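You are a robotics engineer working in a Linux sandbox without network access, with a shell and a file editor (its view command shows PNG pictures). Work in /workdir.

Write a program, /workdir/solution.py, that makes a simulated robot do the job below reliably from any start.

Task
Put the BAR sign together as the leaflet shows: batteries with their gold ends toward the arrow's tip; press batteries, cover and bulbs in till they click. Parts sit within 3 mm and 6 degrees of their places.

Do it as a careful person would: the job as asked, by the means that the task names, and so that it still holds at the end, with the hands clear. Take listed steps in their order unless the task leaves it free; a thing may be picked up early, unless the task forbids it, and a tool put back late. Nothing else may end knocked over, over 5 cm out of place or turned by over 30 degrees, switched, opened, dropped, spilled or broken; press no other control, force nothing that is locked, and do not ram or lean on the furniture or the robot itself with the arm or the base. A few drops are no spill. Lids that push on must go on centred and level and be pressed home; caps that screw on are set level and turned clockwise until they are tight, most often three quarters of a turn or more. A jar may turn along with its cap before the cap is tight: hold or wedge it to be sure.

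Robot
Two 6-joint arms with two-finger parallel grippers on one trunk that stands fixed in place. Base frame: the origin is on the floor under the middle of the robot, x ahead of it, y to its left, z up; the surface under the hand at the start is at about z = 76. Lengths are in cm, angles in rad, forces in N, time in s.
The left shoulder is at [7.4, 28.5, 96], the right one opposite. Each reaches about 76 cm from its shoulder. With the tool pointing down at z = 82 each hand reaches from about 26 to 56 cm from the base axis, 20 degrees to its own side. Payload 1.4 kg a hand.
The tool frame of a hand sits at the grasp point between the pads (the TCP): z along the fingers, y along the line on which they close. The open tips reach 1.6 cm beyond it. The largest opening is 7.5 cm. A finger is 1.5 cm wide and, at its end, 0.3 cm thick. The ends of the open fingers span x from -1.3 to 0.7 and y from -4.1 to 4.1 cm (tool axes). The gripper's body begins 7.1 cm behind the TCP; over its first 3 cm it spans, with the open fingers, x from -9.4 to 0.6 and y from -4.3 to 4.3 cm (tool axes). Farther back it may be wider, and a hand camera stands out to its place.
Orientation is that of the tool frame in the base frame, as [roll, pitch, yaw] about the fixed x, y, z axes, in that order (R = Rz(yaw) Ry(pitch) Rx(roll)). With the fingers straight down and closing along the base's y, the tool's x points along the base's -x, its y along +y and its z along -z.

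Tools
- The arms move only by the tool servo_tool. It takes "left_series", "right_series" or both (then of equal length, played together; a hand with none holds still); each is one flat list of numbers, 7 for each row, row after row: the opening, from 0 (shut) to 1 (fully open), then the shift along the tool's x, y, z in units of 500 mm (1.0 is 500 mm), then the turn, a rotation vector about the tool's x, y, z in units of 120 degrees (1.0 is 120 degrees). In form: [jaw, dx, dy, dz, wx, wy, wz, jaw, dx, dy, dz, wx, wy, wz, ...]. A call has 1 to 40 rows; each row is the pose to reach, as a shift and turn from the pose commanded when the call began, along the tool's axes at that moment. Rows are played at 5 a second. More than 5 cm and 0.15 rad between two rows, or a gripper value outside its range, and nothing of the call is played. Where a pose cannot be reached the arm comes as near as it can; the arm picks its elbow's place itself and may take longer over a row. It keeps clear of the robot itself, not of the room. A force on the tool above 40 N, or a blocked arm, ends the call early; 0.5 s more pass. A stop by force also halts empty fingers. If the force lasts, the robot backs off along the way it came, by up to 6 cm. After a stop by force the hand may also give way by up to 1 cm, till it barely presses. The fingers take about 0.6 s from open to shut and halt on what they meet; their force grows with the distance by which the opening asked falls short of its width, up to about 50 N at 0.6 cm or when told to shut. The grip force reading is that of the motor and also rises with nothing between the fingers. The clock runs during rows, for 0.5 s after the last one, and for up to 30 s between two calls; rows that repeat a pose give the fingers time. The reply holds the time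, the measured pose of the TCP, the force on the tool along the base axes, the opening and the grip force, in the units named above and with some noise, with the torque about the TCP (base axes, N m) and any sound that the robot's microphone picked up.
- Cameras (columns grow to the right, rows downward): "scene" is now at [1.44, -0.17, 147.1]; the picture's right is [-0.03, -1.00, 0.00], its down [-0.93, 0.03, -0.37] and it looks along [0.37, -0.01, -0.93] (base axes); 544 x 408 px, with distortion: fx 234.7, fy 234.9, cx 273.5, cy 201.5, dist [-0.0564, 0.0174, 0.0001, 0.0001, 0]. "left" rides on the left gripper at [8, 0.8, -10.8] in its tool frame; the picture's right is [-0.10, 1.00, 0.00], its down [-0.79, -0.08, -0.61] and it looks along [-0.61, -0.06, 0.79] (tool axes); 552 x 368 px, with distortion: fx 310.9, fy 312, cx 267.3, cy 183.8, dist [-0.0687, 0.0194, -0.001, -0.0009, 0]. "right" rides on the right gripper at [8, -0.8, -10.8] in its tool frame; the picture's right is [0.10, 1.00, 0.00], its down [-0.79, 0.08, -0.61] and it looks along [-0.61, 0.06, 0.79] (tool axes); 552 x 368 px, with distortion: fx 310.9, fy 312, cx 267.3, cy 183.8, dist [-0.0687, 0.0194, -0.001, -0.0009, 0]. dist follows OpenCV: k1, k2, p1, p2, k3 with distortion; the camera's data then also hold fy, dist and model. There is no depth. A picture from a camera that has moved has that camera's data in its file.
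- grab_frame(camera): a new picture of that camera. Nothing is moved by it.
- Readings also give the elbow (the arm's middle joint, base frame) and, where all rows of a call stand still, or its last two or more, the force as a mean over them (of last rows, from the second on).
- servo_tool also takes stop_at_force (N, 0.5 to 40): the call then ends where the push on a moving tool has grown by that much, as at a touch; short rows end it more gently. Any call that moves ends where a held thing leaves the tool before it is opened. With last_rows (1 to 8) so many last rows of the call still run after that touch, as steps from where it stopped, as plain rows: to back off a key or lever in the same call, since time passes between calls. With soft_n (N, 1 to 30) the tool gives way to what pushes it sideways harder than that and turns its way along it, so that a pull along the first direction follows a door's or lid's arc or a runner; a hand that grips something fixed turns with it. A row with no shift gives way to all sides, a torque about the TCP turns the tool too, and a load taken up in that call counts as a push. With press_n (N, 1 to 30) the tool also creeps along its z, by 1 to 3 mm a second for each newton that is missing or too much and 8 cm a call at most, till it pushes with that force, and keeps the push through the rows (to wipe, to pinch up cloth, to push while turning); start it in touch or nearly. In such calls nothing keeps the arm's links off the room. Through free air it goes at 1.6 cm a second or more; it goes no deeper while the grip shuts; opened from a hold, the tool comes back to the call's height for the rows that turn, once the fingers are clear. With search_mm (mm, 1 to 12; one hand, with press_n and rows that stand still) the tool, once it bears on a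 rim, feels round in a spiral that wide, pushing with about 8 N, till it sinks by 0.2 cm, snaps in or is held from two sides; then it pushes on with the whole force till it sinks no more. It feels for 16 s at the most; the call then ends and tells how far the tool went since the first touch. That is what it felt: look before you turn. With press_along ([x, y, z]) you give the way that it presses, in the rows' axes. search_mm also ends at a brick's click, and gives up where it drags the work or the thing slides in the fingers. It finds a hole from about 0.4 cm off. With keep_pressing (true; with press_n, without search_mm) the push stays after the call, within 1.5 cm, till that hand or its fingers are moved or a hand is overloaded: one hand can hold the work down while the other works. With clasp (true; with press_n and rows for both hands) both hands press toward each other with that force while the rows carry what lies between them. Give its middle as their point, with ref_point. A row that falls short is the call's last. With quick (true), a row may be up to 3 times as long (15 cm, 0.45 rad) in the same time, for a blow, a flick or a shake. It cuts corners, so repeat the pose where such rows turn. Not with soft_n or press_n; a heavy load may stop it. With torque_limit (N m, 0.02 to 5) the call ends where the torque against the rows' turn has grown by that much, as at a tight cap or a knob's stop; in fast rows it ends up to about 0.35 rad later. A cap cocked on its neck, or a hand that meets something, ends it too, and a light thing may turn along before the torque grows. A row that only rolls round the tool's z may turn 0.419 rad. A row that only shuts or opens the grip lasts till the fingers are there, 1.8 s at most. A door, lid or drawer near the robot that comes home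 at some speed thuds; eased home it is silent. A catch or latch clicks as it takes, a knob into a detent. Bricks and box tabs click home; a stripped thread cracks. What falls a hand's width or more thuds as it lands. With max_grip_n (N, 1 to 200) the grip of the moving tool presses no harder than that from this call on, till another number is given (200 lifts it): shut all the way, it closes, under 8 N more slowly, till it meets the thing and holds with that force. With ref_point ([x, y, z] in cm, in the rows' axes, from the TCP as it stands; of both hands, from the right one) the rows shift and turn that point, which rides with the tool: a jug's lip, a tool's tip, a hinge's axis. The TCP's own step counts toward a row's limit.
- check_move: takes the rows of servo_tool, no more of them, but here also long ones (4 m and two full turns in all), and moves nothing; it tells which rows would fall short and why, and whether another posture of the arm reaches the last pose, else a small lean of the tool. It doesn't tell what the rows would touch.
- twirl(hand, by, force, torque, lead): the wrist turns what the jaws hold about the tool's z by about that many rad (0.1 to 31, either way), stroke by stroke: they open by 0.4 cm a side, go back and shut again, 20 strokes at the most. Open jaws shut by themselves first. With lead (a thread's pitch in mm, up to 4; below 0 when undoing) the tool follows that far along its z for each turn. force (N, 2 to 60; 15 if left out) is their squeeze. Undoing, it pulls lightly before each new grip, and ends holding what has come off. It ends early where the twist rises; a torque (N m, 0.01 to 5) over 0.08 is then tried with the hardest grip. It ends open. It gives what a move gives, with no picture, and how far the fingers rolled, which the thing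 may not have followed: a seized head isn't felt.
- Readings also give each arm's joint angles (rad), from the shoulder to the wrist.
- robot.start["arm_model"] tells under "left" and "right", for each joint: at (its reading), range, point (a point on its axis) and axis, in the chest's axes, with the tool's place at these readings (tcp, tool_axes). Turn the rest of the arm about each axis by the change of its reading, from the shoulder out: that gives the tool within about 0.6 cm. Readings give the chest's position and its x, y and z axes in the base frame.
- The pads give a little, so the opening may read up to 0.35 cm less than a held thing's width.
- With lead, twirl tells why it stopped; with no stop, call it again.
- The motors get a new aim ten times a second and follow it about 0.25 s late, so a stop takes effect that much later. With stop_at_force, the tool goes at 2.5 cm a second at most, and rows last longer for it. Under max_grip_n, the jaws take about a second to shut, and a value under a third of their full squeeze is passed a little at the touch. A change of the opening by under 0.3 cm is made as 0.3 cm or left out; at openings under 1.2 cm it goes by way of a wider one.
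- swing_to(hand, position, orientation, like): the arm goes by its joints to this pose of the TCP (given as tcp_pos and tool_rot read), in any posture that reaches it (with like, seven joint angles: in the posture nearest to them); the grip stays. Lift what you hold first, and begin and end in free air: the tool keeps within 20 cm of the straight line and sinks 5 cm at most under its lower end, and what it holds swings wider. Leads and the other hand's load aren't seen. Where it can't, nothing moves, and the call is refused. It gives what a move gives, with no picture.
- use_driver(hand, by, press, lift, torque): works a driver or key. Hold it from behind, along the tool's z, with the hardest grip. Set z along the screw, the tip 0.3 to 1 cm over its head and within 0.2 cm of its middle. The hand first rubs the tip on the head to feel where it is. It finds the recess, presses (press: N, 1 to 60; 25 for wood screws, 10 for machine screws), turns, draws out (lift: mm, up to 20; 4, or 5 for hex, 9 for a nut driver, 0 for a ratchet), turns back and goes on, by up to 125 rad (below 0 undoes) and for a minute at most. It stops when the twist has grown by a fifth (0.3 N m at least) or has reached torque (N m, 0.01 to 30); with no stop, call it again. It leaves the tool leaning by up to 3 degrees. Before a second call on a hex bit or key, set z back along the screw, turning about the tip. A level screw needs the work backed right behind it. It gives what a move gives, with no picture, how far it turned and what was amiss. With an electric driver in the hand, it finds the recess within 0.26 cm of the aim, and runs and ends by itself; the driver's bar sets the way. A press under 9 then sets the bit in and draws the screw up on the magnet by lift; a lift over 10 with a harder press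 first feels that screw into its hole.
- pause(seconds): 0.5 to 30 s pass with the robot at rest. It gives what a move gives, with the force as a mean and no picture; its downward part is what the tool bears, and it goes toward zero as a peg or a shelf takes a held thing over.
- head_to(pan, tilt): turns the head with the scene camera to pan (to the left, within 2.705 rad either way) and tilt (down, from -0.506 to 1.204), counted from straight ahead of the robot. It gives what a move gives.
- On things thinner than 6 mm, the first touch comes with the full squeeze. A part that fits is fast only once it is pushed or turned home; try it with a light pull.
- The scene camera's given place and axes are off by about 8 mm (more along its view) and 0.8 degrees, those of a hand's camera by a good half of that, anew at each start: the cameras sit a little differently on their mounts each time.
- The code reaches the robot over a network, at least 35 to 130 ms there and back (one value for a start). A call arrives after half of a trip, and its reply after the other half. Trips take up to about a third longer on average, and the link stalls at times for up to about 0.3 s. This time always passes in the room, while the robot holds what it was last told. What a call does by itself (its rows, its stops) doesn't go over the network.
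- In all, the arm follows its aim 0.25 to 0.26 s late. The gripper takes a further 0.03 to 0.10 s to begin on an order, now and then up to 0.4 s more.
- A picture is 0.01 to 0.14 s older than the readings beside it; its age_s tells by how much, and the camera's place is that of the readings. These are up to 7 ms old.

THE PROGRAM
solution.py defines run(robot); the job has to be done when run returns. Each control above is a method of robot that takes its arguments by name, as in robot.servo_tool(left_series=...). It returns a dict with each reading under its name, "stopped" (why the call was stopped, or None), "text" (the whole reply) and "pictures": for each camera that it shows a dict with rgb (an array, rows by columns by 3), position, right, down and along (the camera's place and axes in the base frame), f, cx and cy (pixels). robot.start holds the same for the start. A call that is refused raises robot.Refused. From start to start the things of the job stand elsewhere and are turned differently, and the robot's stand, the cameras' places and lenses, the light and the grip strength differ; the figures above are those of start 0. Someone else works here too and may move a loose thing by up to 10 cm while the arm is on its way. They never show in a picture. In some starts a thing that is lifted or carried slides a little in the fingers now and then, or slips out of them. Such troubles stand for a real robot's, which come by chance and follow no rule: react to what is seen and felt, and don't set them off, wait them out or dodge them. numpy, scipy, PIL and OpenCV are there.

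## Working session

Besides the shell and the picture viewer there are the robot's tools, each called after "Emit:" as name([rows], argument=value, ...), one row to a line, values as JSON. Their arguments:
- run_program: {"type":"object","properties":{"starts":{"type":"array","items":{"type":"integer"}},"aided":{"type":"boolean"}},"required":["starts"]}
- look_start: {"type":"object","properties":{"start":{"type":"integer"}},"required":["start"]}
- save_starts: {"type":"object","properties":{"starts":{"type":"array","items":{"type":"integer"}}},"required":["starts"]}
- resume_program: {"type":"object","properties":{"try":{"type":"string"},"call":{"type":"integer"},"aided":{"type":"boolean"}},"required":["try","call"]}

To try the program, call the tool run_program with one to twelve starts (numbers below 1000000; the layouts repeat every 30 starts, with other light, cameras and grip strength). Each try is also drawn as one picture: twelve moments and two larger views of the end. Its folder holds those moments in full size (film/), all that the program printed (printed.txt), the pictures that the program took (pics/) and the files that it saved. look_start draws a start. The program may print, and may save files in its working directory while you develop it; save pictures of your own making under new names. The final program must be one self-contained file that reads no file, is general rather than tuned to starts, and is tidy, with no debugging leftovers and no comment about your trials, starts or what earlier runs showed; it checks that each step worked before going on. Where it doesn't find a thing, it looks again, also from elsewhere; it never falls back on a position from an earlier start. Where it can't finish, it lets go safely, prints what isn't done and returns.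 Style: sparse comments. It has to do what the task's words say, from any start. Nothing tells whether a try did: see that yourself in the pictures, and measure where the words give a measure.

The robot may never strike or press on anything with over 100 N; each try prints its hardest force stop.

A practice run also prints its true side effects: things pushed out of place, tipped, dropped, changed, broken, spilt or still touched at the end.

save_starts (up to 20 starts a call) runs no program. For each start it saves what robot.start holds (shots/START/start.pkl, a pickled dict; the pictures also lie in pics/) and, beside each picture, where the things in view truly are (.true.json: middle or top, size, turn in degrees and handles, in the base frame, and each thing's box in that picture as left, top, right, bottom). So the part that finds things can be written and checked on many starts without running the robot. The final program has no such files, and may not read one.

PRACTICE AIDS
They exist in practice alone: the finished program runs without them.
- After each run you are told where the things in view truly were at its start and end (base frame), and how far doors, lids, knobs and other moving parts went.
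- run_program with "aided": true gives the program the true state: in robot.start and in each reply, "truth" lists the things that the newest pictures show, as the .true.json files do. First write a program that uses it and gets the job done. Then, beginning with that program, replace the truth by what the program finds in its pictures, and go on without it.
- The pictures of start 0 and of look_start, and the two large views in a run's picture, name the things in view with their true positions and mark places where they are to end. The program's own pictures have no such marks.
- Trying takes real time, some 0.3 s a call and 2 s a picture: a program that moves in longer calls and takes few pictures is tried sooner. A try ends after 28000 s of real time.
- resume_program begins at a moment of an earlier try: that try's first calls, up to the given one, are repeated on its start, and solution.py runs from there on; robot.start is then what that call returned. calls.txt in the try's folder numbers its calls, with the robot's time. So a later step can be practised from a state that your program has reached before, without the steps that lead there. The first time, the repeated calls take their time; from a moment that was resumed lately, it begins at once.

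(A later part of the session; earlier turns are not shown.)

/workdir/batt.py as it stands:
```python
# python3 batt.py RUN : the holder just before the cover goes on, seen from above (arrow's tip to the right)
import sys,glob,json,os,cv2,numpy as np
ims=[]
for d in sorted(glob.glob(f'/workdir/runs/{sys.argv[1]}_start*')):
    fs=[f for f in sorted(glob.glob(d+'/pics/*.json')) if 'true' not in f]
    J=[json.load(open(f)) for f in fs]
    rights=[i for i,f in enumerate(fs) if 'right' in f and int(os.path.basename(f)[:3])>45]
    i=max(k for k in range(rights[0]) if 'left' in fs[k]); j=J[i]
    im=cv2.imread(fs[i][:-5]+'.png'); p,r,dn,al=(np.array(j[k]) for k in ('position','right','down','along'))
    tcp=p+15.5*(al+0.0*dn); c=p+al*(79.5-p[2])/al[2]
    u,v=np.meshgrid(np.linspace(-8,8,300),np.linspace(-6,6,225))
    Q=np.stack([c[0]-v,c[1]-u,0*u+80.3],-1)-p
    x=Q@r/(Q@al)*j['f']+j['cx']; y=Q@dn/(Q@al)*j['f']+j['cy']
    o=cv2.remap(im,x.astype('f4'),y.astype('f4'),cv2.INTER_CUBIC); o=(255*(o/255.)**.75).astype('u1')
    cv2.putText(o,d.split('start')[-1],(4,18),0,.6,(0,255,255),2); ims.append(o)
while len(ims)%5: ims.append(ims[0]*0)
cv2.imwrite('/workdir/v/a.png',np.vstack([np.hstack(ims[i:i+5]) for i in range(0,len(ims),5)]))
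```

Emit:
run_program(starts=[166,170,171,172,173,174,175,176,177,178,179])

```text
start 166: the program ran to its end; ended at 1026 s after 602 calls; force stops 0; side effects: none; picture: runs/079_start166/film.png
truly, at the start (base frame, cm): cream letter tile middle [63.0, -22.8, 78.2], turned -90.0 degrees; yellow letter tile middle [64.6, -13.8, 78.2], turned -126.0 degrees; teal letter tile middle [62.4, -31.4, 78.2], turned -124.0 degrees; yellow globe bulb middle [48.9, -16.5, 79.9], turned -90.0 degrees; yellow globe bulb middle [54.7, -16.5, 79.9], turned -90.0 degrees; white globe bulb middle [48.9, -28.5, 79.9], turned -90.0 degrees; white globe bulb middle [54.7, -28.5, 79.9], turned -90.0 degrees; yellow globe bulb middle [54.7, -22.5, 79.9], turned -90.0 degrees; yellow globe bulb middle [54.7, -34.5, 79.9], turned -90.0 degrees; white globe bulb middle [48.9, -34.5, 79.9], turned -90.0 degrees; yellow globe bulb middle [48.9, -22.5, 79.9], turned -90.0 degrees; battery middle [38.9, 24.3, 76.7], turned 162.0 degrees; battery middle [41.3, 30.3, 76.7], turned -100.0 degrees; battery cover middle [74.2, -36.8, 78.1], turned -178.0 degrees; blunt pencil middle [47.5, -60.1, 76.4], turned -91.0 degrees; blunt pencil middle [49.7, -60.1, 76.4], turned -90.0 degrees
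truly, at the end (base frame, cm): cream letter tile middle [60.9, 25.9, 80.0], turned -90.0 degrees; yellow letter tile middle [60.9, 20.4, 80.0], turned -90.0 degrees; teal letter tile middle [60.9, 15.1, 80.0], turned -90.0 degrees; yellow globe bulb middle [66.9, 10.4, 81.2], turned -46.0 degrees; yellow globe bulb middle [60.8, 5.1, 81.2], turned -75.0 degrees; white globe bulb middle [65.9, 20.0, 81.2], turned 1.0 degrees; white globe bulb middle [55.9, 20.1, 81.2], turned -16.0 degrees; yellow globe bulb middle [54.9, 10.5, 81.2], turned -60.0 degrees; yellow globe bulb middle [55.9, 28.6, 81.2], turned -16.0 degrees; white globe bulb middle [60.9, 9.9, 81.2], turned -15.0 degrees; yellow globe bulb middle [65.9, 28.5, 81.2], turned 1.0 degrees; battery cover middle [60.9, 33.4, 80.1], turned -90.0 degrees; teal t-shirt middle [34.1, 73.9, 79.1], its own corners (two of the hem, then the upper outer ends) [[30.9, 72.8, 76.9], [33.5, 72.2, 76.1], [39.9, 65.3, 76.1], [31.4, 83.9, 76.2]], the middle of its top edge [38.4, 75.6, 76.2], 21% lying open; blunt pencil middle [47.5, -60.1, 76.4], turned -91.0 degrees; blunt pencil middle [49.7, -60.1, 76.4], turned -90.0 degrees; top right desk drawer middle [35.5, -52.0, 59.5], slid to 0.0 (shut 0.0, open 29.7)
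truly, parts that move: coin tube rack slides from 0 (shut) to 40 (open) mm: -0 at the start, -0 to -0 on the way, -0 at the end; coin sorter crank turns from 0 (shut) to 360 (open) degrees: -0 at the start, -0 to -0 on the way, -0 at the end; top right desk drawer slides from 0 (shut) to 297 (open) mm: 0 at the start, 0 to 0 on the way, 0 at the end
Trying again: the yellow bulb does not go in.
The sign is assembled.

start 170: the program ran to its end; ended at 861 s after 492 calls; force stops 0; side effects: none; picture: runs/079_start170/film.png
truly, at the start (base frame, cm): cream letter tile middle [62.5, -31.1, 78.2], turned 7.0 degrees; yellow letter tile middle [70.3, -27.4, 78.2], turned 166.0 degrees; teal letter tile middle [65.3, -18.3, 78.2], turned -104.0 degrees; yellow globe bulb middle [48.9, -21.5, 79.9], turned -90.0 degrees; yellow globe bulb middle [54.7, -21.5, 79.9], turned -90.0 degrees; white globe bulb middle [48.9, -33.5, 79.9], turned -90.0 degrees; white globe bulb middle [54.7, -33.5, 79.9], turned -90.0 degrees; yellow globe bulb middle [54.7, -27.5, 79.9], turned -90.0 degrees; yellow globe bulb middle [54.7, -39.5, 79.9], turned -90.0 degrees; white globe bulb middle [48.9, -39.5, 79.9], turned -90.0 degrees; yellow globe bulb middle [48.9, -27.5, 79.9], turned -90.0 degrees; battery middle [48.7, 17.0, 77.9], turned -90.0 degrees; battery middle [40.0, 24.8, 76.7], turned -19.0 degrees; battery cover middle [74.1, -40.3, 78.2], turned 73.0 degrees; blunt pencil middle [47.5, -65.1, 76.4], turned -91.0 degrees; blunt pencil middle [49.7, -65.1, 76.4], turned -90.0 degrees
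truly, at the end (base frame, cm): cream letter tile middle [60.9, 20.7, 80.0], turned -90.0 degrees; yellow letter tile middle [60.9, 15.3, 80.0], turned -90.0 degrees; teal letter tile middle [60.9, 9.9, 80.0], turned -90.0 degrees; yellow globe bulb middle [66.9, 5.2, 81.2], turned -60.0 degrees; yellow globe bulb middle [60.9, -0.2, 81.2], turned -75.0 degrees; white globe bulb middle [65.9, 14.8, 81.2], turned -29.0 degrees; white globe bulb middle [55.9, 14.8, 81.2], turned -44.0 degrees; yellow globe bulb middle [54.9, 5.2, 81.2], turned -45.0 degrees; yellow globe bulb middle [55.9, 23.3, 81.2], turned 0.0 degrees; white globe bulb middle [60.9, 4.6, 81.2], turned -15.0 degrees; yellow globe bulb middle [65.9, 23.3, 81.2], turned 0.0 degrees; battery cover middle [60.9, 28.1, 80.1], turned 90.0 degrees; teal t-shirt middle [34.1, 68.9, 79.1], its own corners (two of the hem, then the upper outer ends) [[30.9, 67.8, 76.9], [33.5, 67.1, 76.1], [39.9, 60.3, 76.1], [31.4, 78.9, 76.2]], the middle of its top edge [38.5, 70.6, 76.2], 21% lying open; blunt pencil middle [47.5, -65.1, 76.4], turned -91.0 degrees; blunt pencil middle [49.7, -65.1, 76.4], turned -90.0 degrees; top right desk drawer middle [35.5, -57.0, 59.5], slid to 0.0 (shut 0.0, open 29.7)
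truly, parts that move: coin tube rack slides from 0 (shut) to 40 (open) mm: -0 at the start, -0 to -0 on the way, -0 at the end; coin sorter crank turns from 0 (shut) to 360 (open) degrees: -0 at the start, -0 to -0 on the way, -0 at the end; top right desk drawer slides from 0 (shut) to 297 (open) mm: 0 at the start, 0 to 0 on the way, 0 at the end
The sign is assembled.

start 171: the program ran to its end; ended at 942 s after 509 calls; force stops 0; side effects: none; picture: runs/079_start171/film.png
truly, at the start (base frame, cm): cream letter tile middle [61.8, -18.2, 78.2], turned 177.0 degrees; yellow letter tile middle [62.1, -25.8, 78.2], turned -3.0 degrees; teal letter tile middle [61.7, -35.0, 78.2], turned -90.0 degrees; yellow globe bulb middle [48.9, -16.5, 79.9], turned -90.0 degrees; yellow globe bulb middle [54.7, -16.5, 79.9], turned -90.0 degrees; white globe bulb middle [48.9, -28.5, 79.9], turned -90.0 degrees; white globe bulb middle [54.7, -28.5, 79.9], turned -90.0 degrees; yellow globe bulb middle [54.7, -22.5, 79.9], turned -90.0 degrees; yellow globe bulb middle [54.7, -34.5, 79.9], turned -90.0 degrees; white globe bulb middle [48.9, -34.5, 79.9], turned -90.0 degrees; yellow globe bulb middle [48.9, -22.5, 79.9], turned -90.0 degrees; battery middle [43.8, 21.3, 77.4], turned 178.0 degrees; battery middle [37.8, 37.6, 76.7], turned -109.0 degrees; battery cover middle [70.6, -34.7, 78.2], turned -119.0 degrees; blunt pencil middle [47.5, -60.1, 76.4], turned -91.0 degrees; blunt pencil middle [49.7, -60.1, 76.4], turned -90.0 degrees
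truly, at the end (base frame, cm): cream letter tile middle [60.9, 25.9, 80.0], turned -90.0 degrees; yellow letter tile middle [60.9, 20.5, 80.0], turned -90.0 degrees; teal letter tile middle [60.9, 15.1, 80.0], turned -90.0 degrees; yellow globe bulb middle [67.0, 10.5, 81.2], turned -44.0 degrees; yellow globe bulb middle [61.0, 5.1, 81.2], turned -74.0 degrees; white globe bulb middle [66.0, 20.1, 81.2], turned -14.0 degrees; white globe bulb middle [56.0, 20.1, 81.2], turned 75.0 degrees; yellow globe bulb middle [55.0, 10.5, 81.2], turned -58.0 degrees; yellow globe bulb middle [56.0, 28.6, 81.2], turned -13.0 degrees; white globe bulb middle [61.0, 9.9, 81.2], turned -14.0 degrees; yellow globe bulb middle [66.0, 28.6, 81.2], turned -14.0 degrees; battery cover middle [61.0, 33.4, 80.1], turned -90.0 degrees; teal t-shirt middle [34.1, 73.9, 79.1], its own corners (two of the hem, then the upper outer ends) [[30.9, 72.8, 76.9], [33.5, 72.2, 76.1], [39.9, 65.3, 76.1], [31.4, 83.9, 76.2]], the middle of its top edge [38.4, 75.6, 76.2], 21% lying open; blunt pencil middle [47.5, -60.1, 76.4], turned -91.0 degrees; blunt pencil middle [49.7, -60.1, 76.4], turned -90.0 degrees; top right desk drawer middle [35.5, -52.0, 59.5], slid to 0.0 (shut 0.0, open 29.7)
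truly, parts that move: coin tube rack slides from 0 (shut) to 40 (open) mm: -0 at the start, -0 to -0 on the way, -0 at the end; coin sorter crank turns from 0 (shut) to 360 (open) degrees: -0 at the start, -0 to -0 on the way, -0 at the end; top right desk drawer slides from 0 (shut) to 297 (open) mm: 0 at the start, 0 to 0 on the way, 0 at the end
Trying again: the white bulb is not where it was.
The sign is assembled.

start 172: the program ran to its end; ended at 827 s after 470 calls; force stops 0; side effects: none; picture: runs/079_start172/film.png
truly, at the start (base frame, cm): cream letter tile middle [61.7, -37.0, 78.2], turned -90.0 degrees; yellow letter tile middle [65.8, -25.4, 78.2], turned -92.0 degrees; teal letter tile middle [60.3, -43.7, 78.2], turned -17.0 degrees; yellow globe bulb middle [48.9, -26.5, 79.9], turned -90.0 degrees; yellow globe bulb middle [54.7, -26.5, 79.9], turned -90.0 degrees; white globe bulb middle [48.9, -38.5, 79.9], turned -90.0 degrees; white globe bulb middle [54.7, -38.5, 79.9], turned -90.0 degrees; yellow globe bulb middle [54.7, -32.5, 79.9], turned -90.0 degrees; yellow globe bulb middle [54.7, -44.5, 79.9], turned -90.0 degrees; white globe bulb middle [48.9, -44.5, 79.9], turned -90.0 degrees; yellow globe bulb middle [48.9, -32.5, 79.9], turned -90.0 degrees; battery middle [38.6, 2.3, 76.7], turned -64.0 degrees; battery middle [38.9, 28.3, 76.7], turned 57.0 degrees; battery cover middle [69.5, -39.0, 78.2], turned -94.0 degrees; blunt pencil middle [47.5, -70.1, 76.4], turned -91.0 degrees; arrow sign middle [61.0, 9.9, 78.8], turned -90.0 degrees
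truly, at the end (base frame, cm): cream letter tile middle [60.9, 15.9, 80.0], turned -90.0 degrees; yellow letter tile middle [61.0, 10.5, 80.0], turned -89.0 degrees; teal letter tile middle [61.0, 5.2, 80.0], turned -90.0 degrees; yellow globe bulb middle [67.0, 0.5, 81.2], turned -15.0 degrees; yellow globe bulb middle [61.0, -4.9, 81.2], turned -74.0 degrees; white globe bulb middle [66.0, 10.1, 81.2], turned 2.0 degrees; white globe bulb middle [56.0, 10.1, 81.2], turned -14.0 degrees; yellow globe bulb middle [55.0, 0.5, 81.2], turned -44.0 degrees; yellow globe bulb middle [56.0, 18.6, 81.2], turned 1.0 degrees; white globe bulb middle [61.0, -0.1, 81.2], turned -30.0 degrees; yellow globe bulb middle [66.0, 18.6, 81.2], turned -13.0 degrees; battery cover middle [61.0, 23.4, 80.1], turned -89.0 degrees; teal t-shirt middle [34.1, 63.9, 79.1], its own corners (two of the hem, then the upper outer ends) [[30.9, 62.8, 76.9], [33.5, 62.1, 76.1], [39.9, 55.3, 76.1], [31.4, 73.9, 76.2]], the middle of its top edge [38.5, 65.6, 76.2], 21% lying open; folded booklet middle [56.0, 53.0, 76.1], turned 5.0 degrees; top left desk drawer middle [35.5, 59.6, 59.5], slid to 0.0 (shut 0.0, open 29.7); blunt pencil middle [47.5, -70.1, 76.4], turned -91.0 degrees
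truly, parts that move: coin tube rack slides from 0 (shut) to 40 (open) mm: -0 at the start, -0 to -0 on the way, -0 at the end; coin sorter crank turns from 0 (shut) to 360 (open) degrees: -0 at the start, -0 to -0 on the way, -0 at the end; top left desk drawer slides from 0 (shut) to 297 (open) mm: 0 at the start, 0 to 0 on the way, 0 at the end
The sign is assembled.

start 173: the program ran to its end; ended at 891 s after 501 calls; force stops 0; side effects: none; picture: runs/079_start173/film.png
truly, at the start (base frame, cm): cream letter tile middle [61.7, -37.0, 78.2], turned -90.0 degrees; yellow letter tile middle [68.9, -24.6, 78.2], turned -22.0 degrees; teal letter tile middle [60.7, -29.7, 78.2], turned -147.0 degrees; yellow globe bulb middle [48.9, -26.5, 79.9], turned -90.0 degrees; yellow globe bulb middle [54.7, -26.5, 79.9], turned -90.0 degrees; white globe bulb middle [48.9, -38.5, 79.9], turned -90.0 degrees; white globe bulb middle [54.7, -38.5, 79.9], turned -90.0 degrees; yellow globe bulb middle [54.7, -32.5, 79.9], turned -90.0 degrees; yellow globe bulb middle [54.7, -44.5, 79.9], turned -90.0 degrees; white globe bulb middle [48.9, -44.5, 79.9], turned -90.0 degrees; yellow globe bulb middle [48.9, -32.5, 79.9], turned -90.0 degrees; battery middle [42.9, 12.4, 76.7], turned -44.0 degrees; battery middle [39.7, 24.5, 76.7], turned -10.0 degrees; battery cover middle [69.5, -45.2, 78.2], turned -110.0 degrees; blunt pencil middle [47.5, -70.1, 76.4], turned -91.0 degrees; arrow sign middle [61.0, 9.9, 78.8], turned -90.0 degrees
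truly, at the end (base frame, cm): cream letter tile middle [60.9, 15.9, 80.0], turned -90.0 degrees; yellow letter tile middle [60.9, 10.5, 80.0], turned -90.0 degrees; teal letter tile middle [60.9, 5.1, 80.0], turned -90.0 degrees; yellow globe bulb middle [66.9, 0.4, 81.2], turned -14.0 degrees; yellow globe bulb middle [60.9, -5.0, 81.2], turned -75.0 degrees; white globe bulb middle [60.9, -0.2, 81.2], turned -74.0 degrees; white globe bulb middle [65.9, 10.0, 81.2], turned 5.0 degrees; yellow globe bulb middle [54.9, 0.5, 81.2], turned -45.0 degrees; yellow globe bulb middle [55.9, 18.6, 81.2], turned 14.0 degrees; white globe bulb middle [55.9, 10.1, 81.2], turned 32.0 degrees; yellow globe bulb middle [65.9, 18.5, 81.2], turned -13.0 degrees; battery cover middle [60.9, 23.3, 80.1], turned 90.0 degrees; teal t-shirt middle [34.1, 63.9, 79.1], its own corners (two of the hem, then the upper outer ends) [[30.9, 62.8, 76.9], [33.5, 62.1, 76.1], [39.9, 55.3, 76.1], [31.4, 73.9, 76.2]], the middle of its top edge [38.5, 65.6, 76.2], 21% lying open; folded booklet middle [56.0, 53.0, 76.1], turned 5.0 degrees; blunt pencil middle [47.5, -70.1, 76.4], turned -91.0 degrees; top left desk drawer middle [35.5, 59.6, 59.5], slid to 0.0 (shut 0.0, open 29.7)
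truly, parts that move: coin tube rack slides from 0 (shut) to 40 (open) mm: -0 at the start, -0 to -0 on the way, -0 at the end; coin sorter crank turns from 0 (shut) to 360 (open) degrees: -0 at the start, -0 to -0 on the way, -0 at the end; top right desk drawer slides from 0 (shut) to 297 (open) mm: 0 at the start, 0 to 0 on the way, 0 at the end; top left desk drawer slides from 0 (shut) to 297 (open) mm: 0 at the start, 0 to 0 on the way, 0 at the end
Trying again: the tile R is not where it was.
The sign is assembled.

start 174: the program ran to its end; ended at 857 s after 477 calls; force stops 0; side effects: none; picture: runs/079_start174/film.png
truly, at the start (base frame, cm): cream letter tile middle [63.8, -23.5, 78.2], turned -84.0 degrees; yellow letter tile middle [71.6, -19.1, 78.2], turned -55.0 degrees; teal letter tile middle [61.7, -40.0, 78.2], turned -90.0 degrees; yellow globe bulb middle [48.9, -21.5, 79.9], turned -90.0 degrees; yellow globe bulb middle [54.7, -21.5, 79.9], turned -90.0 degrees; white globe bulb middle [48.9, -33.5, 79.9], turned -90.0 degrees; white globe bulb middle [54.7, -33.5, 79.9], turned -90.0 degrees; yellow globe bulb middle [54.7, -27.5, 79.9], turned -90.0 degrees; yellow globe bulb middle [54.7, -39.5, 79.9], turned -90.0 degrees; white globe bulb middle [48.9, -39.5, 79.9], turned -90.0 degrees; yellow globe bulb middle [48.9, -27.5, 79.9], turned -90.0 degrees; battery middle [43.7, 14.3, 77.4], turned -179.0 degrees; battery middle [39.3, 26.7, 76.7], turned 13.0 degrees; battery cover middle [71.8, -38.6, 78.2], turned -174.0 degrees; blunt pencil middle [47.5, -65.1, 76.4], turned -91.0 degrees; blunt pencil middle [49.7, -65.1, 76.4], turned -90.0 degrees
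truly, at the end (base frame, cm): cream letter tile middle [60.8, 20.9, 80.0], turned -90.0 degrees; yellow letter tile middle [60.8, 15.5, 80.0], turned -90.0 degrees; teal letter tile middle [60.8, 10.1, 80.0], turned -90.0 degrees; yellow globe bulb middle [66.8, 5.5, 81.2], turned -29.0 degrees; yellow globe bulb middle [60.9, 0.1, 81.2], turned -88.0 degrees; white globe bulb middle [65.8, 15.1, 81.2], turned -27.0 degrees; white globe bulb middle [55.8, 15.0, 81.2], turned -43.0 degrees; yellow globe bulb middle [54.8, 5.4, 81.2], turned -43.0 degrees; yellow globe bulb middle [55.7, 23.5, 81.2], turned -28.0 degrees; white globe bulb middle [60.8, 4.9, 81.2], turned -13.0 degrees; yellow globe bulb middle [65.7, 23.6, 81.2], turned 3.0 degrees; battery cover middle [60.7, 28.4, 80.1], turned -90.0 degrees; teal t-shirt middle [34.1, 68.9, 79.1], its own corners (two of the hem, then the upper outer ends) [[30.9, 67.8, 76.9], [33.5, 67.1, 76.1], [39.9, 60.3, 76.1], [31.4, 78.9, 76.2]], the middle of its top edge [38.5, 70.6, 76.2], 21% lying open; blunt pencil middle [47.5, -65.1, 76.4], turned -91.0 degrees; folded booklet middle [56.0, 58.0, 76.1], turned 5.0 degrees; blunt pencil middle [49.7, -65.1, 76.4], turned -90.0 degrees
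truly, parts that move: coin tube rack slides from 0 (shut) to 40 (open) mm: -0 at the start, -0 to -0 on the way, -0 at the end; coin sorter crank turns from 0 (shut) to 360 (open) degrees: -0 at the start, -0 to -0 on the way, -0 at the end
The sign is assembled.

start 175: the program ran to its end; ended at 827 s after 476 calls; force stops 0; side effects: none; picture: runs/079_start175/film.png
truly, at the start (base frame, cm): cream letter tile middle [56.7, -32.0, 78.2], turned -90.0 degrees; yellow letter tile middle [60.2, -23.6, 78.2], turned -172.0 degrees; teal letter tile middle [56.7, -40.0, 78.2], turned -90.0 degrees; yellow globe bulb middle [43.9, -21.5, 79.9], turned -90.0 degrees; yellow globe bulb middle [49.7, -21.5, 79.9], turned -90.0 degrees; white globe bulb middle [43.9, -33.5, 79.9], turned -90.0 degrees; white globe bulb middle [49.7, -33.5, 79.9], turned -90.0 degrees; yellow globe bulb middle [49.7, -27.5, 79.9], turned -90.0 degrees; yellow globe bulb middle [49.7, -39.5, 79.9], turned -90.0 degrees; white globe bulb middle [43.9, -39.5, 79.9], turned -90.0 degrees; yellow globe bulb middle [43.9, -27.5, 79.9], turned -90.0 degrees; battery middle [36.8, 14.1, 76.7], turned -28.0 degrees; battery middle [35.7, 22.3, 76.7], turned 137.0 degrees; battery cover middle [64.1, -36.6, 78.2], turned -97.0 degrees; blunt pencil middle [42.5, -65.1, 76.4], turned -91.0 degrees; blunt pencil middle [44.7, -65.1, 76.4], turned -90.0 degrees
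truly, at the end (base frame, cm): cream letter tile middle [55.9, 20.9, 80.0], turned -90.0 degrees; yellow letter tile middle [55.9, 15.5, 80.0], turned -90.0 degrees; teal letter tile middle [56.0, 10.1, 80.0], turned -90.0 degrees; yellow globe bulb middle [62.0, 5.5, 81.2], turned -28.0 degrees; yellow globe bulb middle [56.0, 0.1, 81.2], turned -74.0 degrees; white globe bulb middle [61.0, 15.1, 81.2], turned 1.0 degrees; white globe bulb middle [51.0, 15.0, 81.2], turned -43.0 degrees; yellow globe bulb middle [50.0, 5.4, 81.2], turned -44.0 degrees; yellow globe bulb middle [51.0, 23.5, 81.2], turned 29.0 degrees; white globe bulb middle [56.0, 4.9, 81.2], turned -104.0 degrees; yellow globe bulb middle [61.0, 23.6, 81.2], turned 0.0 degrees; battery cover middle [56.0, 28.4, 80.1], turned 90.0 degrees; teal t-shirt middle [29.1, 68.9, 79.1], its own corners (two of the hem, then the upper outer ends) [[25.9, 67.8, 76.9], [28.5, 67.1, 76.1], [34.9, 60.3, 76.1], [26.4, 78.9, 76.2]], the middle of its top edge [33.5, 70.6, 76.2], 21% lying open; blunt pencil middle [42.5, -65.1, 76.4], turned -91.0 degrees; blunt pencil middle [44.7, -65.1, 76.4], turned -90.0 degrees; folded booklet middle [51.0, 58.0, 76.1], turned 5.0 degrees
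truly, parts that move: coin tube rack slides from 0 (shut) to 40 (open) mm: -0 at the start, -0 to -0 on the way, -0 at the end; coin sorter crank turns from 0 (shut) to 360 (open) degrees: -0 at the start, -0 to -0 on the way, -0 at the end
The sign is assembled.

start 176: the program ran to its end; ended at 908 s after 509 calls; force stops 0; side effects: none; picture: runs/079_start176/film.png
truly, at the start (base frame, cm): cream letter tile middle [60.4, -24.4, 78.2], turned -98.0 degrees; yellow letter tile middle [68.4, -17.8, 78.2], turned -176.0 degrees; teal letter tile middle [63.4, -34.1, 78.2], turned 116.0 degrees; yellow globe bulb middle [48.9, -16.5, 79.9], turned -90.0 degrees; yellow globe bulb middle [54.7, -16.5, 79.9], turned -90.0 degrees; white globe bulb middle [48.9, -28.5, 79.9], turned -90.0 degrees; white globe bulb middle [54.7, -28.5, 79.9], turned -90.0 degrees; yellow globe bulb middle [54.7, -22.5, 79.9], turned -90.0 degrees; yellow globe bulb middle [54.7, -34.5, 79.9], turned -90.0 degrees; white globe bulb middle [48.9, -34.5, 79.9], turned -90.0 degrees; yellow globe bulb middle [48.9, -22.5, 79.9], turned -90.0 degrees; battery middle [42.3, 22.4, 76.7], turned -40.0 degrees; battery middle [38.3, 45.0, 76.7], turned 33.0 degrees; battery cover middle [74.2, -33.6, 78.2], turned 118.0 degrees; blunt pencil middle [47.5, -60.1, 76.4], turned -91.0 degrees; blunt pencil middle [49.7, -60.1, 76.4], turned -90.0 degrees
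truly, at the end (base frame, cm): cream letter tile middle [60.9, 25.9, 80.0], turned -90.0 degrees; yellow letter tile middle [60.9, 20.5, 80.0], turned -90.0 degrees; teal letter tile middle [60.8, 15.1, 80.0], turned -91.0 degrees; yellow globe bulb middle [66.8, 10.4, 81.2], turned -46.0 degrees; yellow globe bulb middle [60.8, 5.1, 81.2], turned -60.0 degrees; white globe bulb middle [65.9, 20.0, 81.2], turned -15.0 degrees; white globe bulb middle [55.9, 20.1, 81.2], turned -30.0 degrees; yellow globe bulb middle [54.8, 10.5, 81.2], turned -45.0 degrees; yellow globe bulb middle [55.9, 28.6, 81.2], turned -16.0 degrees; white globe bulb middle [60.8, 9.9, 81.2], turned -15.0 degrees; yellow globe bulb middle [65.9, 28.5, 81.2], turned 1.0 degrees; battery cover middle [61.0, 33.4, 80.1], turned 90.0 degrees; teal t-shirt middle [34.1, 73.9, 79.1], its own corners (two of the hem, then the upper outer ends) [[30.9, 72.8, 76.9], [33.5, 72.1, 76.1], [39.9, 65.3, 76.1], [31.4, 83.9, 76.2]], the middle of its top edge [38.5, 75.6, 76.2], 21% lying open; blunt pencil middle [47.5, -60.1, 76.4], turned -91.0 degrees; blunt pencil middle [49.7, -60.1, 76.4], turned -90.0 degrees; top right desk drawer middle [35.5, -52.0, 59.5], slid to 0.0 (shut 0.0, open 29.7)
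truly, parts that move: coin tube rack slides from 0 (shut) to 40 (open) mm: -0 at the start, -0 to -0 on the way, -0 at the end; coin sorter crank turns from 0 (shut) to 360 (open) degrees: -0 at the start, -0 to -0 on the way, -0 at the end; top right desk drawer slides from 0 (shut) to 297 (open) mm: 0 at the start, 0 to 0 on the way, 0 at the end
The sign is assembled.

start 177: the program ran to its end; ended at 925 s after 526 calls; force stops 0; side effects: none; picture: runs/079_start177/film.png
truly, at the start (base frame, cm): cream letter tile middle [67.8, -38.4, 78.2], turned 135.0 degrees; yellow letter tile middle [54.9, -24.9, 78.2], turned 8.0 degrees; teal letter tile middle [62.2, -18.6, 78.2], turned 1.0 degrees; yellow globe bulb middle [43.9, -21.5, 79.9], turned -90.0 degrees; yellow globe bulb middle [49.7, -21.5, 79.9], turned -90.0 degrees; white globe bulb middle [43.9, -33.5, 79.9], turned -90.0 degrees; white globe bulb middle [49.7, -33.5, 79.9], turned -90.0 degrees; yellow globe bulb middle [49.7, -27.5, 79.9], turned -90.0 degrees; yellow globe bulb middle [49.7, -39.5, 79.9], turned -90.0 degrees; white globe bulb middle [43.9, -39.5, 79.9], turned -90.0 degrees; yellow globe bulb middle [43.9, -27.5, 79.9], turned -90.0 degrees; battery middle [37.3, 20.4, 76.7], turned 58.0 degrees; battery middle [33.4, 22.7, 76.7], turned 124.0 degrees; battery cover middle [59.2, -42.6, 78.2], turned -104.0 degrees; blunt pencil middle [42.5, -65.1, 76.4], turned -91.0 degrees; blunt pencil middle [44.7, -65.1, 76.4], turned -90.0 degrees
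truly, at the end (base frame, cm): cream letter tile middle [56.0, 20.9, 80.0], turned -90.0 degrees; yellow letter tile middle [56.0, 15.5, 80.0], turned -90.0 degrees; teal letter tile middle [56.0, 10.1, 80.0], turned -90.0 degrees; yellow globe bulb middle [62.0, 5.5, 81.2], turned -30.0 degrees; yellow globe bulb middle [56.1, 0.1, 81.2], turned -75.0 degrees; white globe bulb middle [61.0, 15.1, 81.2], turned -15.0 degrees; white globe bulb middle [51.0, 15.1, 81.2], turned 0.0 degrees; yellow globe bulb middle [50.0, 5.5, 81.2], turned -45.0 degrees; yellow globe bulb middle [51.0, 23.6, 81.2], turned -16.0 degrees; white globe bulb middle [56.0, 4.9, 81.2], turned -89.0 degrees; yellow globe bulb middle [61.0, 23.6, 81.2], turned 2.0 degrees; battery cover middle [56.0, 28.4, 80.1], turned 90.0 degrees; teal t-shirt middle [29.1, 68.9, 79.1], its own corners (two of the hem, then the upper outer ends) [[25.9, 67.8, 76.9], [28.5, 67.1, 76.1], [34.9, 60.3, 76.1], [26.4, 78.9, 76.2]], the middle of its top edge [33.5, 70.6, 76.2], 21% lying open; blunt pencil middle [42.5, -65.1, 76.4], turned -91.0 degrees; blunt pencil middle [44.7, -65.1, 76.4], turned -90.0 degrees; folded booklet middle [51.0, 58.0, 76.1], turned 5.0 degrees
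truly, parts that move: coin tube rack slides from 0 (shut) to 40 (open) mm: -0 at the start, -0 to -0 on the way, -0 at the end; coin sorter crank turns from 0 (shut) to 360 (open) degrees: -0 at the start, -0 to -0 on the way, -0 at the end
The sign is assembled.

start 178: the program ran to its end; ended at 1070 s after 597 calls; force stops 0; side effects: none; picture: runs/079_start178/film.png
truly, at the start (base frame, cm): cream letter tile middle [57.1, -35.5, 78.2], turned 17.0 degrees; yellow letter tile middle [66.8, -18.1, 78.2], turned 70.0 degrees; teal letter tile middle [56.2, -20.8, 78.2], turned -8.0 degrees; yellow globe bulb middle [43.9, -21.5, 79.9], turned -90.0 degrees; yellow globe bulb middle [49.7, -21.5, 79.9], turned -90.0 degrees; white globe bulb middle [43.9, -33.5, 79.9], turned -90.0 degrees; white globe bulb middle [49.7, -33.5, 79.9], turned -90.0 degrees; yellow globe bulb middle [49.7, -27.5, 79.9], turned -90.0 degrees; yellow globe bulb middle [49.7, -39.5, 79.9], turned -90.0 degrees; white globe bulb middle [43.9, -39.5, 79.9], turned -90.0 degrees; yellow globe bulb middle [43.9, -27.5, 79.9], turned -90.0 degrees; battery middle [39.1, 17.0, 76.7], turned 88.0 degrees; battery middle [38.4, 31.9, 76.7], turned 115.0 degrees; battery cover middle [69.6, -41.1, 78.2], turned -136.0 degrees; blunt pencil middle [42.5, -65.1, 76.4], turned -91.0 degrees; blunt pencil middle [44.7, -65.1, 76.4], turned -90.0 degrees
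truly, at the end (base frame, cm): cream letter tile middle [55.9, 20.9, 80.0], turned -90.0 degrees; yellow letter tile middle [55.9, 15.5, 80.0], turned -90.0 degrees; teal letter tile middle [56.0, 10.1, 80.0], turned -90.0 degrees; yellow globe bulb middle [62.0, 5.5, 81.2], turned -29.0 degrees; yellow globe bulb middle [56.0, 0.1, 81.2], turned -74.0 degrees; white globe bulb middle [61.0, 15.1, 81.2], turned -29.0 degrees; white globe bulb middle [51.0, 15.1, 81.2], turned 0.0 degrees; yellow globe bulb middle [50.0, 5.5, 81.2], turned -44.0 degrees; yellow globe bulb middle [51.0, 23.6, 81.2], turned -1.0 degrees; white globe bulb middle [56.0, 4.9, 81.2], turned 16.0 degrees; yellow globe bulb middle [61.0, 23.6, 81.2], turned 0.0 degrees; battery cover middle [56.0, 28.4, 80.1], turned -90.0 degrees; teal t-shirt middle [29.1, 68.9, 79.1], its own corners (two of the hem, then the upper outer ends) [[25.9, 67.8, 76.9], [28.5, 67.1, 76.1], [34.9, 60.3, 76.1], [26.4, 78.9, 76.2]], the middle of its top edge [33.5, 70.6, 76.2], 21% lying open; blunt pencil middle [42.5, -65.1, 76.4], turned -91.0 degrees; blunt pencil middle [44.7, -65.1, 76.4], turned -90.0 degrees; folded booklet middle [51.0, 58.0, 76.1], turned 5.0 degrees
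truly, parts that move: coin tube rack slides from 0 (shut) to 40 (open) mm: -0 at the start, -0 to -0 on the way, -0 at the end; coin sorter crank turns from 0 (shut) to 360 (open) degrees: -0 at the start, -0 to -0 on the way, -0 at the end
Trying again: a finger met something.
Trying again: a finger met something.
Trying again: a pose is out of reach.
The sign is assembled.

start 179: the program ran to its end; ended at 843 s after 484 calls; force stops 0; side effects: none; picture: runs/079_start179/film.png
truly, at the start (base frame, cm): cream letter tile middle [64.8, -27.7, 78.2], turned -129.0 degrees; yellow letter tile middle [59.1, -18.4, 78.2], turned 163.0 degrees; teal letter tile middle [56.7, -40.0, 78.2], turned -90.0 degrees; yellow globe bulb middle [43.9, -21.5, 79.9], turned -90.0 degrees; yellow globe bulb middle [49.7, -21.5, 79.9], turned -90.0 degrees; white globe bulb middle [43.9, -33.5, 79.9], turned -90.0 degrees; white globe bulb middle [49.7, -33.5, 79.9], turned -90.0 degrees; yellow globe bulb middle [49.7, -27.5, 79.9], turned -90.0 degrees; yellow globe bulb middle [49.7, -39.5, 79.9], turned -90.0 degrees; white globe bulb middle [43.9, -39.5, 79.9], turned -90.0 degrees; yellow globe bulb middle [43.9, -27.5, 79.9], turned -90.0 degrees; battery middle [40.9, 18.3, 77.9], turned -66.0 degrees; battery middle [36.9, 24.6, 76.7], turned -23.0 degrees; battery cover middle [66.3, -37.0, 78.2], turned -90.0 degrees; blunt pencil middle [42.5, -65.1, 76.4], turned -91.0 degrees; blunt pencil middle [44.7, -65.1, 76.4], turned -90.0 degrees
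truly, at the end (base frame, cm): cream letter tile middle [55.9, 21.0, 80.0], turned -90.0 degrees; yellow letter tile middle [55.9, 15.5, 80.0], turned -90.0 degrees; teal letter tile middle [56.0, 10.2, 80.0], turned -90.0 degrees; yellow globe bulb middle [62.0, 5.5, 81.2], turned -30.0 degrees; yellow globe bulb middle [56.0, 0.1, 81.2], turned -61.0 degrees; white globe bulb middle [61.0, 15.1, 81.2], turned -15.0 degrees; white globe bulb middle [51.0, 15.1, 81.2], turned 0.0 degrees; yellow globe bulb middle [50.0, 5.5, 81.2], turned -45.0 degrees; yellow globe bulb middle [51.0, 23.6, 81.2], turned 44.0 degrees; white globe bulb middle [56.0, 4.9, 81.2], turned -89.0 degrees; yellow globe bulb middle [61.0, 23.6, 81.2], turned -1.0 degrees; battery cover middle [56.0, 28.4, 80.1], turned 90.0 degrees; teal t-shirt middle [29.1, 68.9, 79.1], its own corners (two of the hem, then the upper outer ends) [[25.9, 67.8, 76.9], [28.5, 67.1, 76.1], [34.9, 60.3, 76.1], [26.4, 78.9, 76.2]], the middle of its top edge [33.5, 70.6, 76.2], 21% lying open; blunt pencil middle [42.5, -65.1, 76.4], turned -91.0 degrees; blunt pencil middle [44.7, -65.1, 76.4], turned -90.0 degrees; folded booklet middle [51.0, 58.0, 76.1], turned 5.0 degrees
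truly, parts that move: coin tube rack slides from 0 (shut) to 40 (open) mm: -0 at the start, -0 to -0 on the way, -0 at the end; coin sorter crank turns from 0 (shut) to 360 (open) degrees: -0 at the start, -0 to -0 on the way, -0 at the end
The sign is assembled.
```

```bash
cd /workdir && cmp solution.py solution_079.py && echo same && python3 batt.py 079; ls runs | tail -15; wc -l solution.py
```

```text
same
079_start173
079_start174
079_start175
079_start176
079_start177
079_start178
079_start179
Q056_start59
Q061_start104_293
Q061_start104_455
R049_start25
R056_start59
R061_start104
R068_start133
R068_start134
1992 solution.py
```

View /workdir/v/a.png

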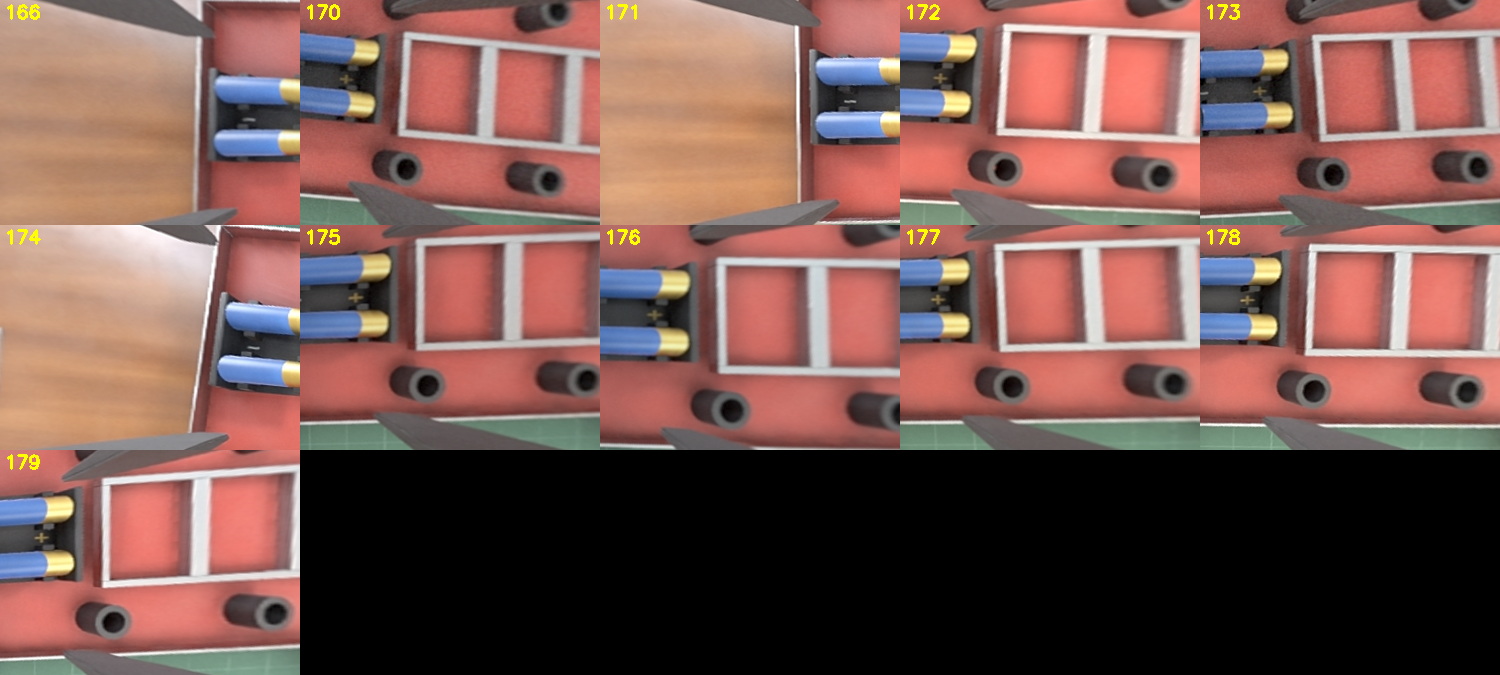

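```bash
cd /workdir && cat batt.py
```

```text
# python3 batt.py RUN : the holder just before the cover goes on, seen from above (arrow's tip to the right)
import sys,glob,json,os,cv2,numpy as np
ims=[]
for d in sorted(glob.glob(f'/workdir/runs/{sys.argv[1]}_start*')):
    fs=[f for f in sorted(glob.glob(d+'/pics/*.json')) if 'true' not in f]
    J=[json.load(open(f)) for f in fs]
    rights=[i for i,f in enumerate(fs) if 'right' in f and int(os.path.basename(f)[:3])>45]
    i=max(k for k in range(rights[0]) if 'left' in fs[k]); j=J[i]
    im=cv2.imread(fs[i][:-5]+'.png'); p,r,dn,al=(np.array(j[k]) for k in ('position','right','down','along'))
    tcp=p+15.5*(al+0.0*dn); c=p+al*(79.5-p[2])/al[2]
    u,v=np.meshgrid(np.linspace(-8,8,300),np.linspace(-6,6,225))
    Q=np.stack([c[0]-v,c[1]-u,0*u+80.3],-1)-p
    x=Q@r/(Q@al)*j['f']+j['cx']; y=Q@dn/(Q@al)*j['f']+j['cy']
    o=cv2.remap(im,x.astype('f4'),y.astype('f4'),cv2.INTER_CUBIC); o=(255*(o/255.)**.75).astype('u1')
    cv2.putText(o,d.split('start')[-1],(4,18),0,.6,(0,255,255),2); ims.append(o)
while len(ims)%5: ims.append(ims[0]*0)
cv2.imwrite('/workdir/v/a.png',np.vstack([np.hstack(ims[i:i+5]) for i in range(0,len(ims),5)]))
```

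```bash
cd /workdir; grep -n "#" solution.py | head -80; echo ---; grep -nE "open\(|imwrite|pickle|truth|import |sleep" solution.py; echo ---; python3 -m pyflakes solution.py 2>&1 | head; echo ---; cat runs/079_start178/printed.txt; ls runs/079_start178
```

```text
20:# A picture that leaves nothing to fit upsets the arithmetic; that is met like any other failed step.
24:# ---------------------------------------------------------------- geometry
131:# ---------------------------------------------------------------- pictures
133:# Ranges of log(red/green), log(blue/green) and of the brightest channel. Glossy black also mirrors its surroundings.
149:# Channel weights whose sum rises outward across each kind of edge on the sign.
288:# An edge is (kind, points, tangents, outward directions).
455:# ---------------------------------------------------------------- the hand (tool frame)
505:# ---------------------------------------------------------------- the kit
506:# The sign's frame: x toward the arrow's tip, y toward the letters' tops, z up from the board.
885:# ---------------------------------------------------------------- arms
888:# Learnt for each arm: six joint offsets, the sag of three joints, the base's shift, the first joint's play.
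974:        margin[:, 2] *= np.abs(margin[:, 2])  # a nearly straight elbow leaves little reach to spare
1023:                for arm in (self, self.partner) if reply['stopped'] else (self,):  # a stop resets both arms' commands
1152:# ---------------------------------------------------------------- what is where
1154:# Views for learning an arm's errors: the thing, a place in its frame, and the hand's azimuth, least tilt and roll.
1361:# ---------------------------------------------------------------- choosing grips
1536:# ---------------------------------------------------------------- the job
1552:    # -------- finding parts
1618:    # -------- taking and holding
1685:        blind = low and isinstance(part, Bulb)  # the socket's outlines would be taken for the stem's
1750:        if not righting:  # on edge, a slab's shaded face misleads the camera
1755:    # -------- making room
1787:    # -------- seating
1868:            if arm.clicked:  # a part can slide home as the push comes off; lifting on would take the sign along
---
5:import itertools
7:import cv2
8:import numpy as np
9:from scipy.spatial.transform import Rotation
---
python3.13: No module named pyflakes
---
Trying again: a finger met something.
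Trying again: a finger met something.
Trying again: a pose is out of reach.
The sign is assembled.
calls.txt
film
film.png
pics
printed.txt
solution.py
```

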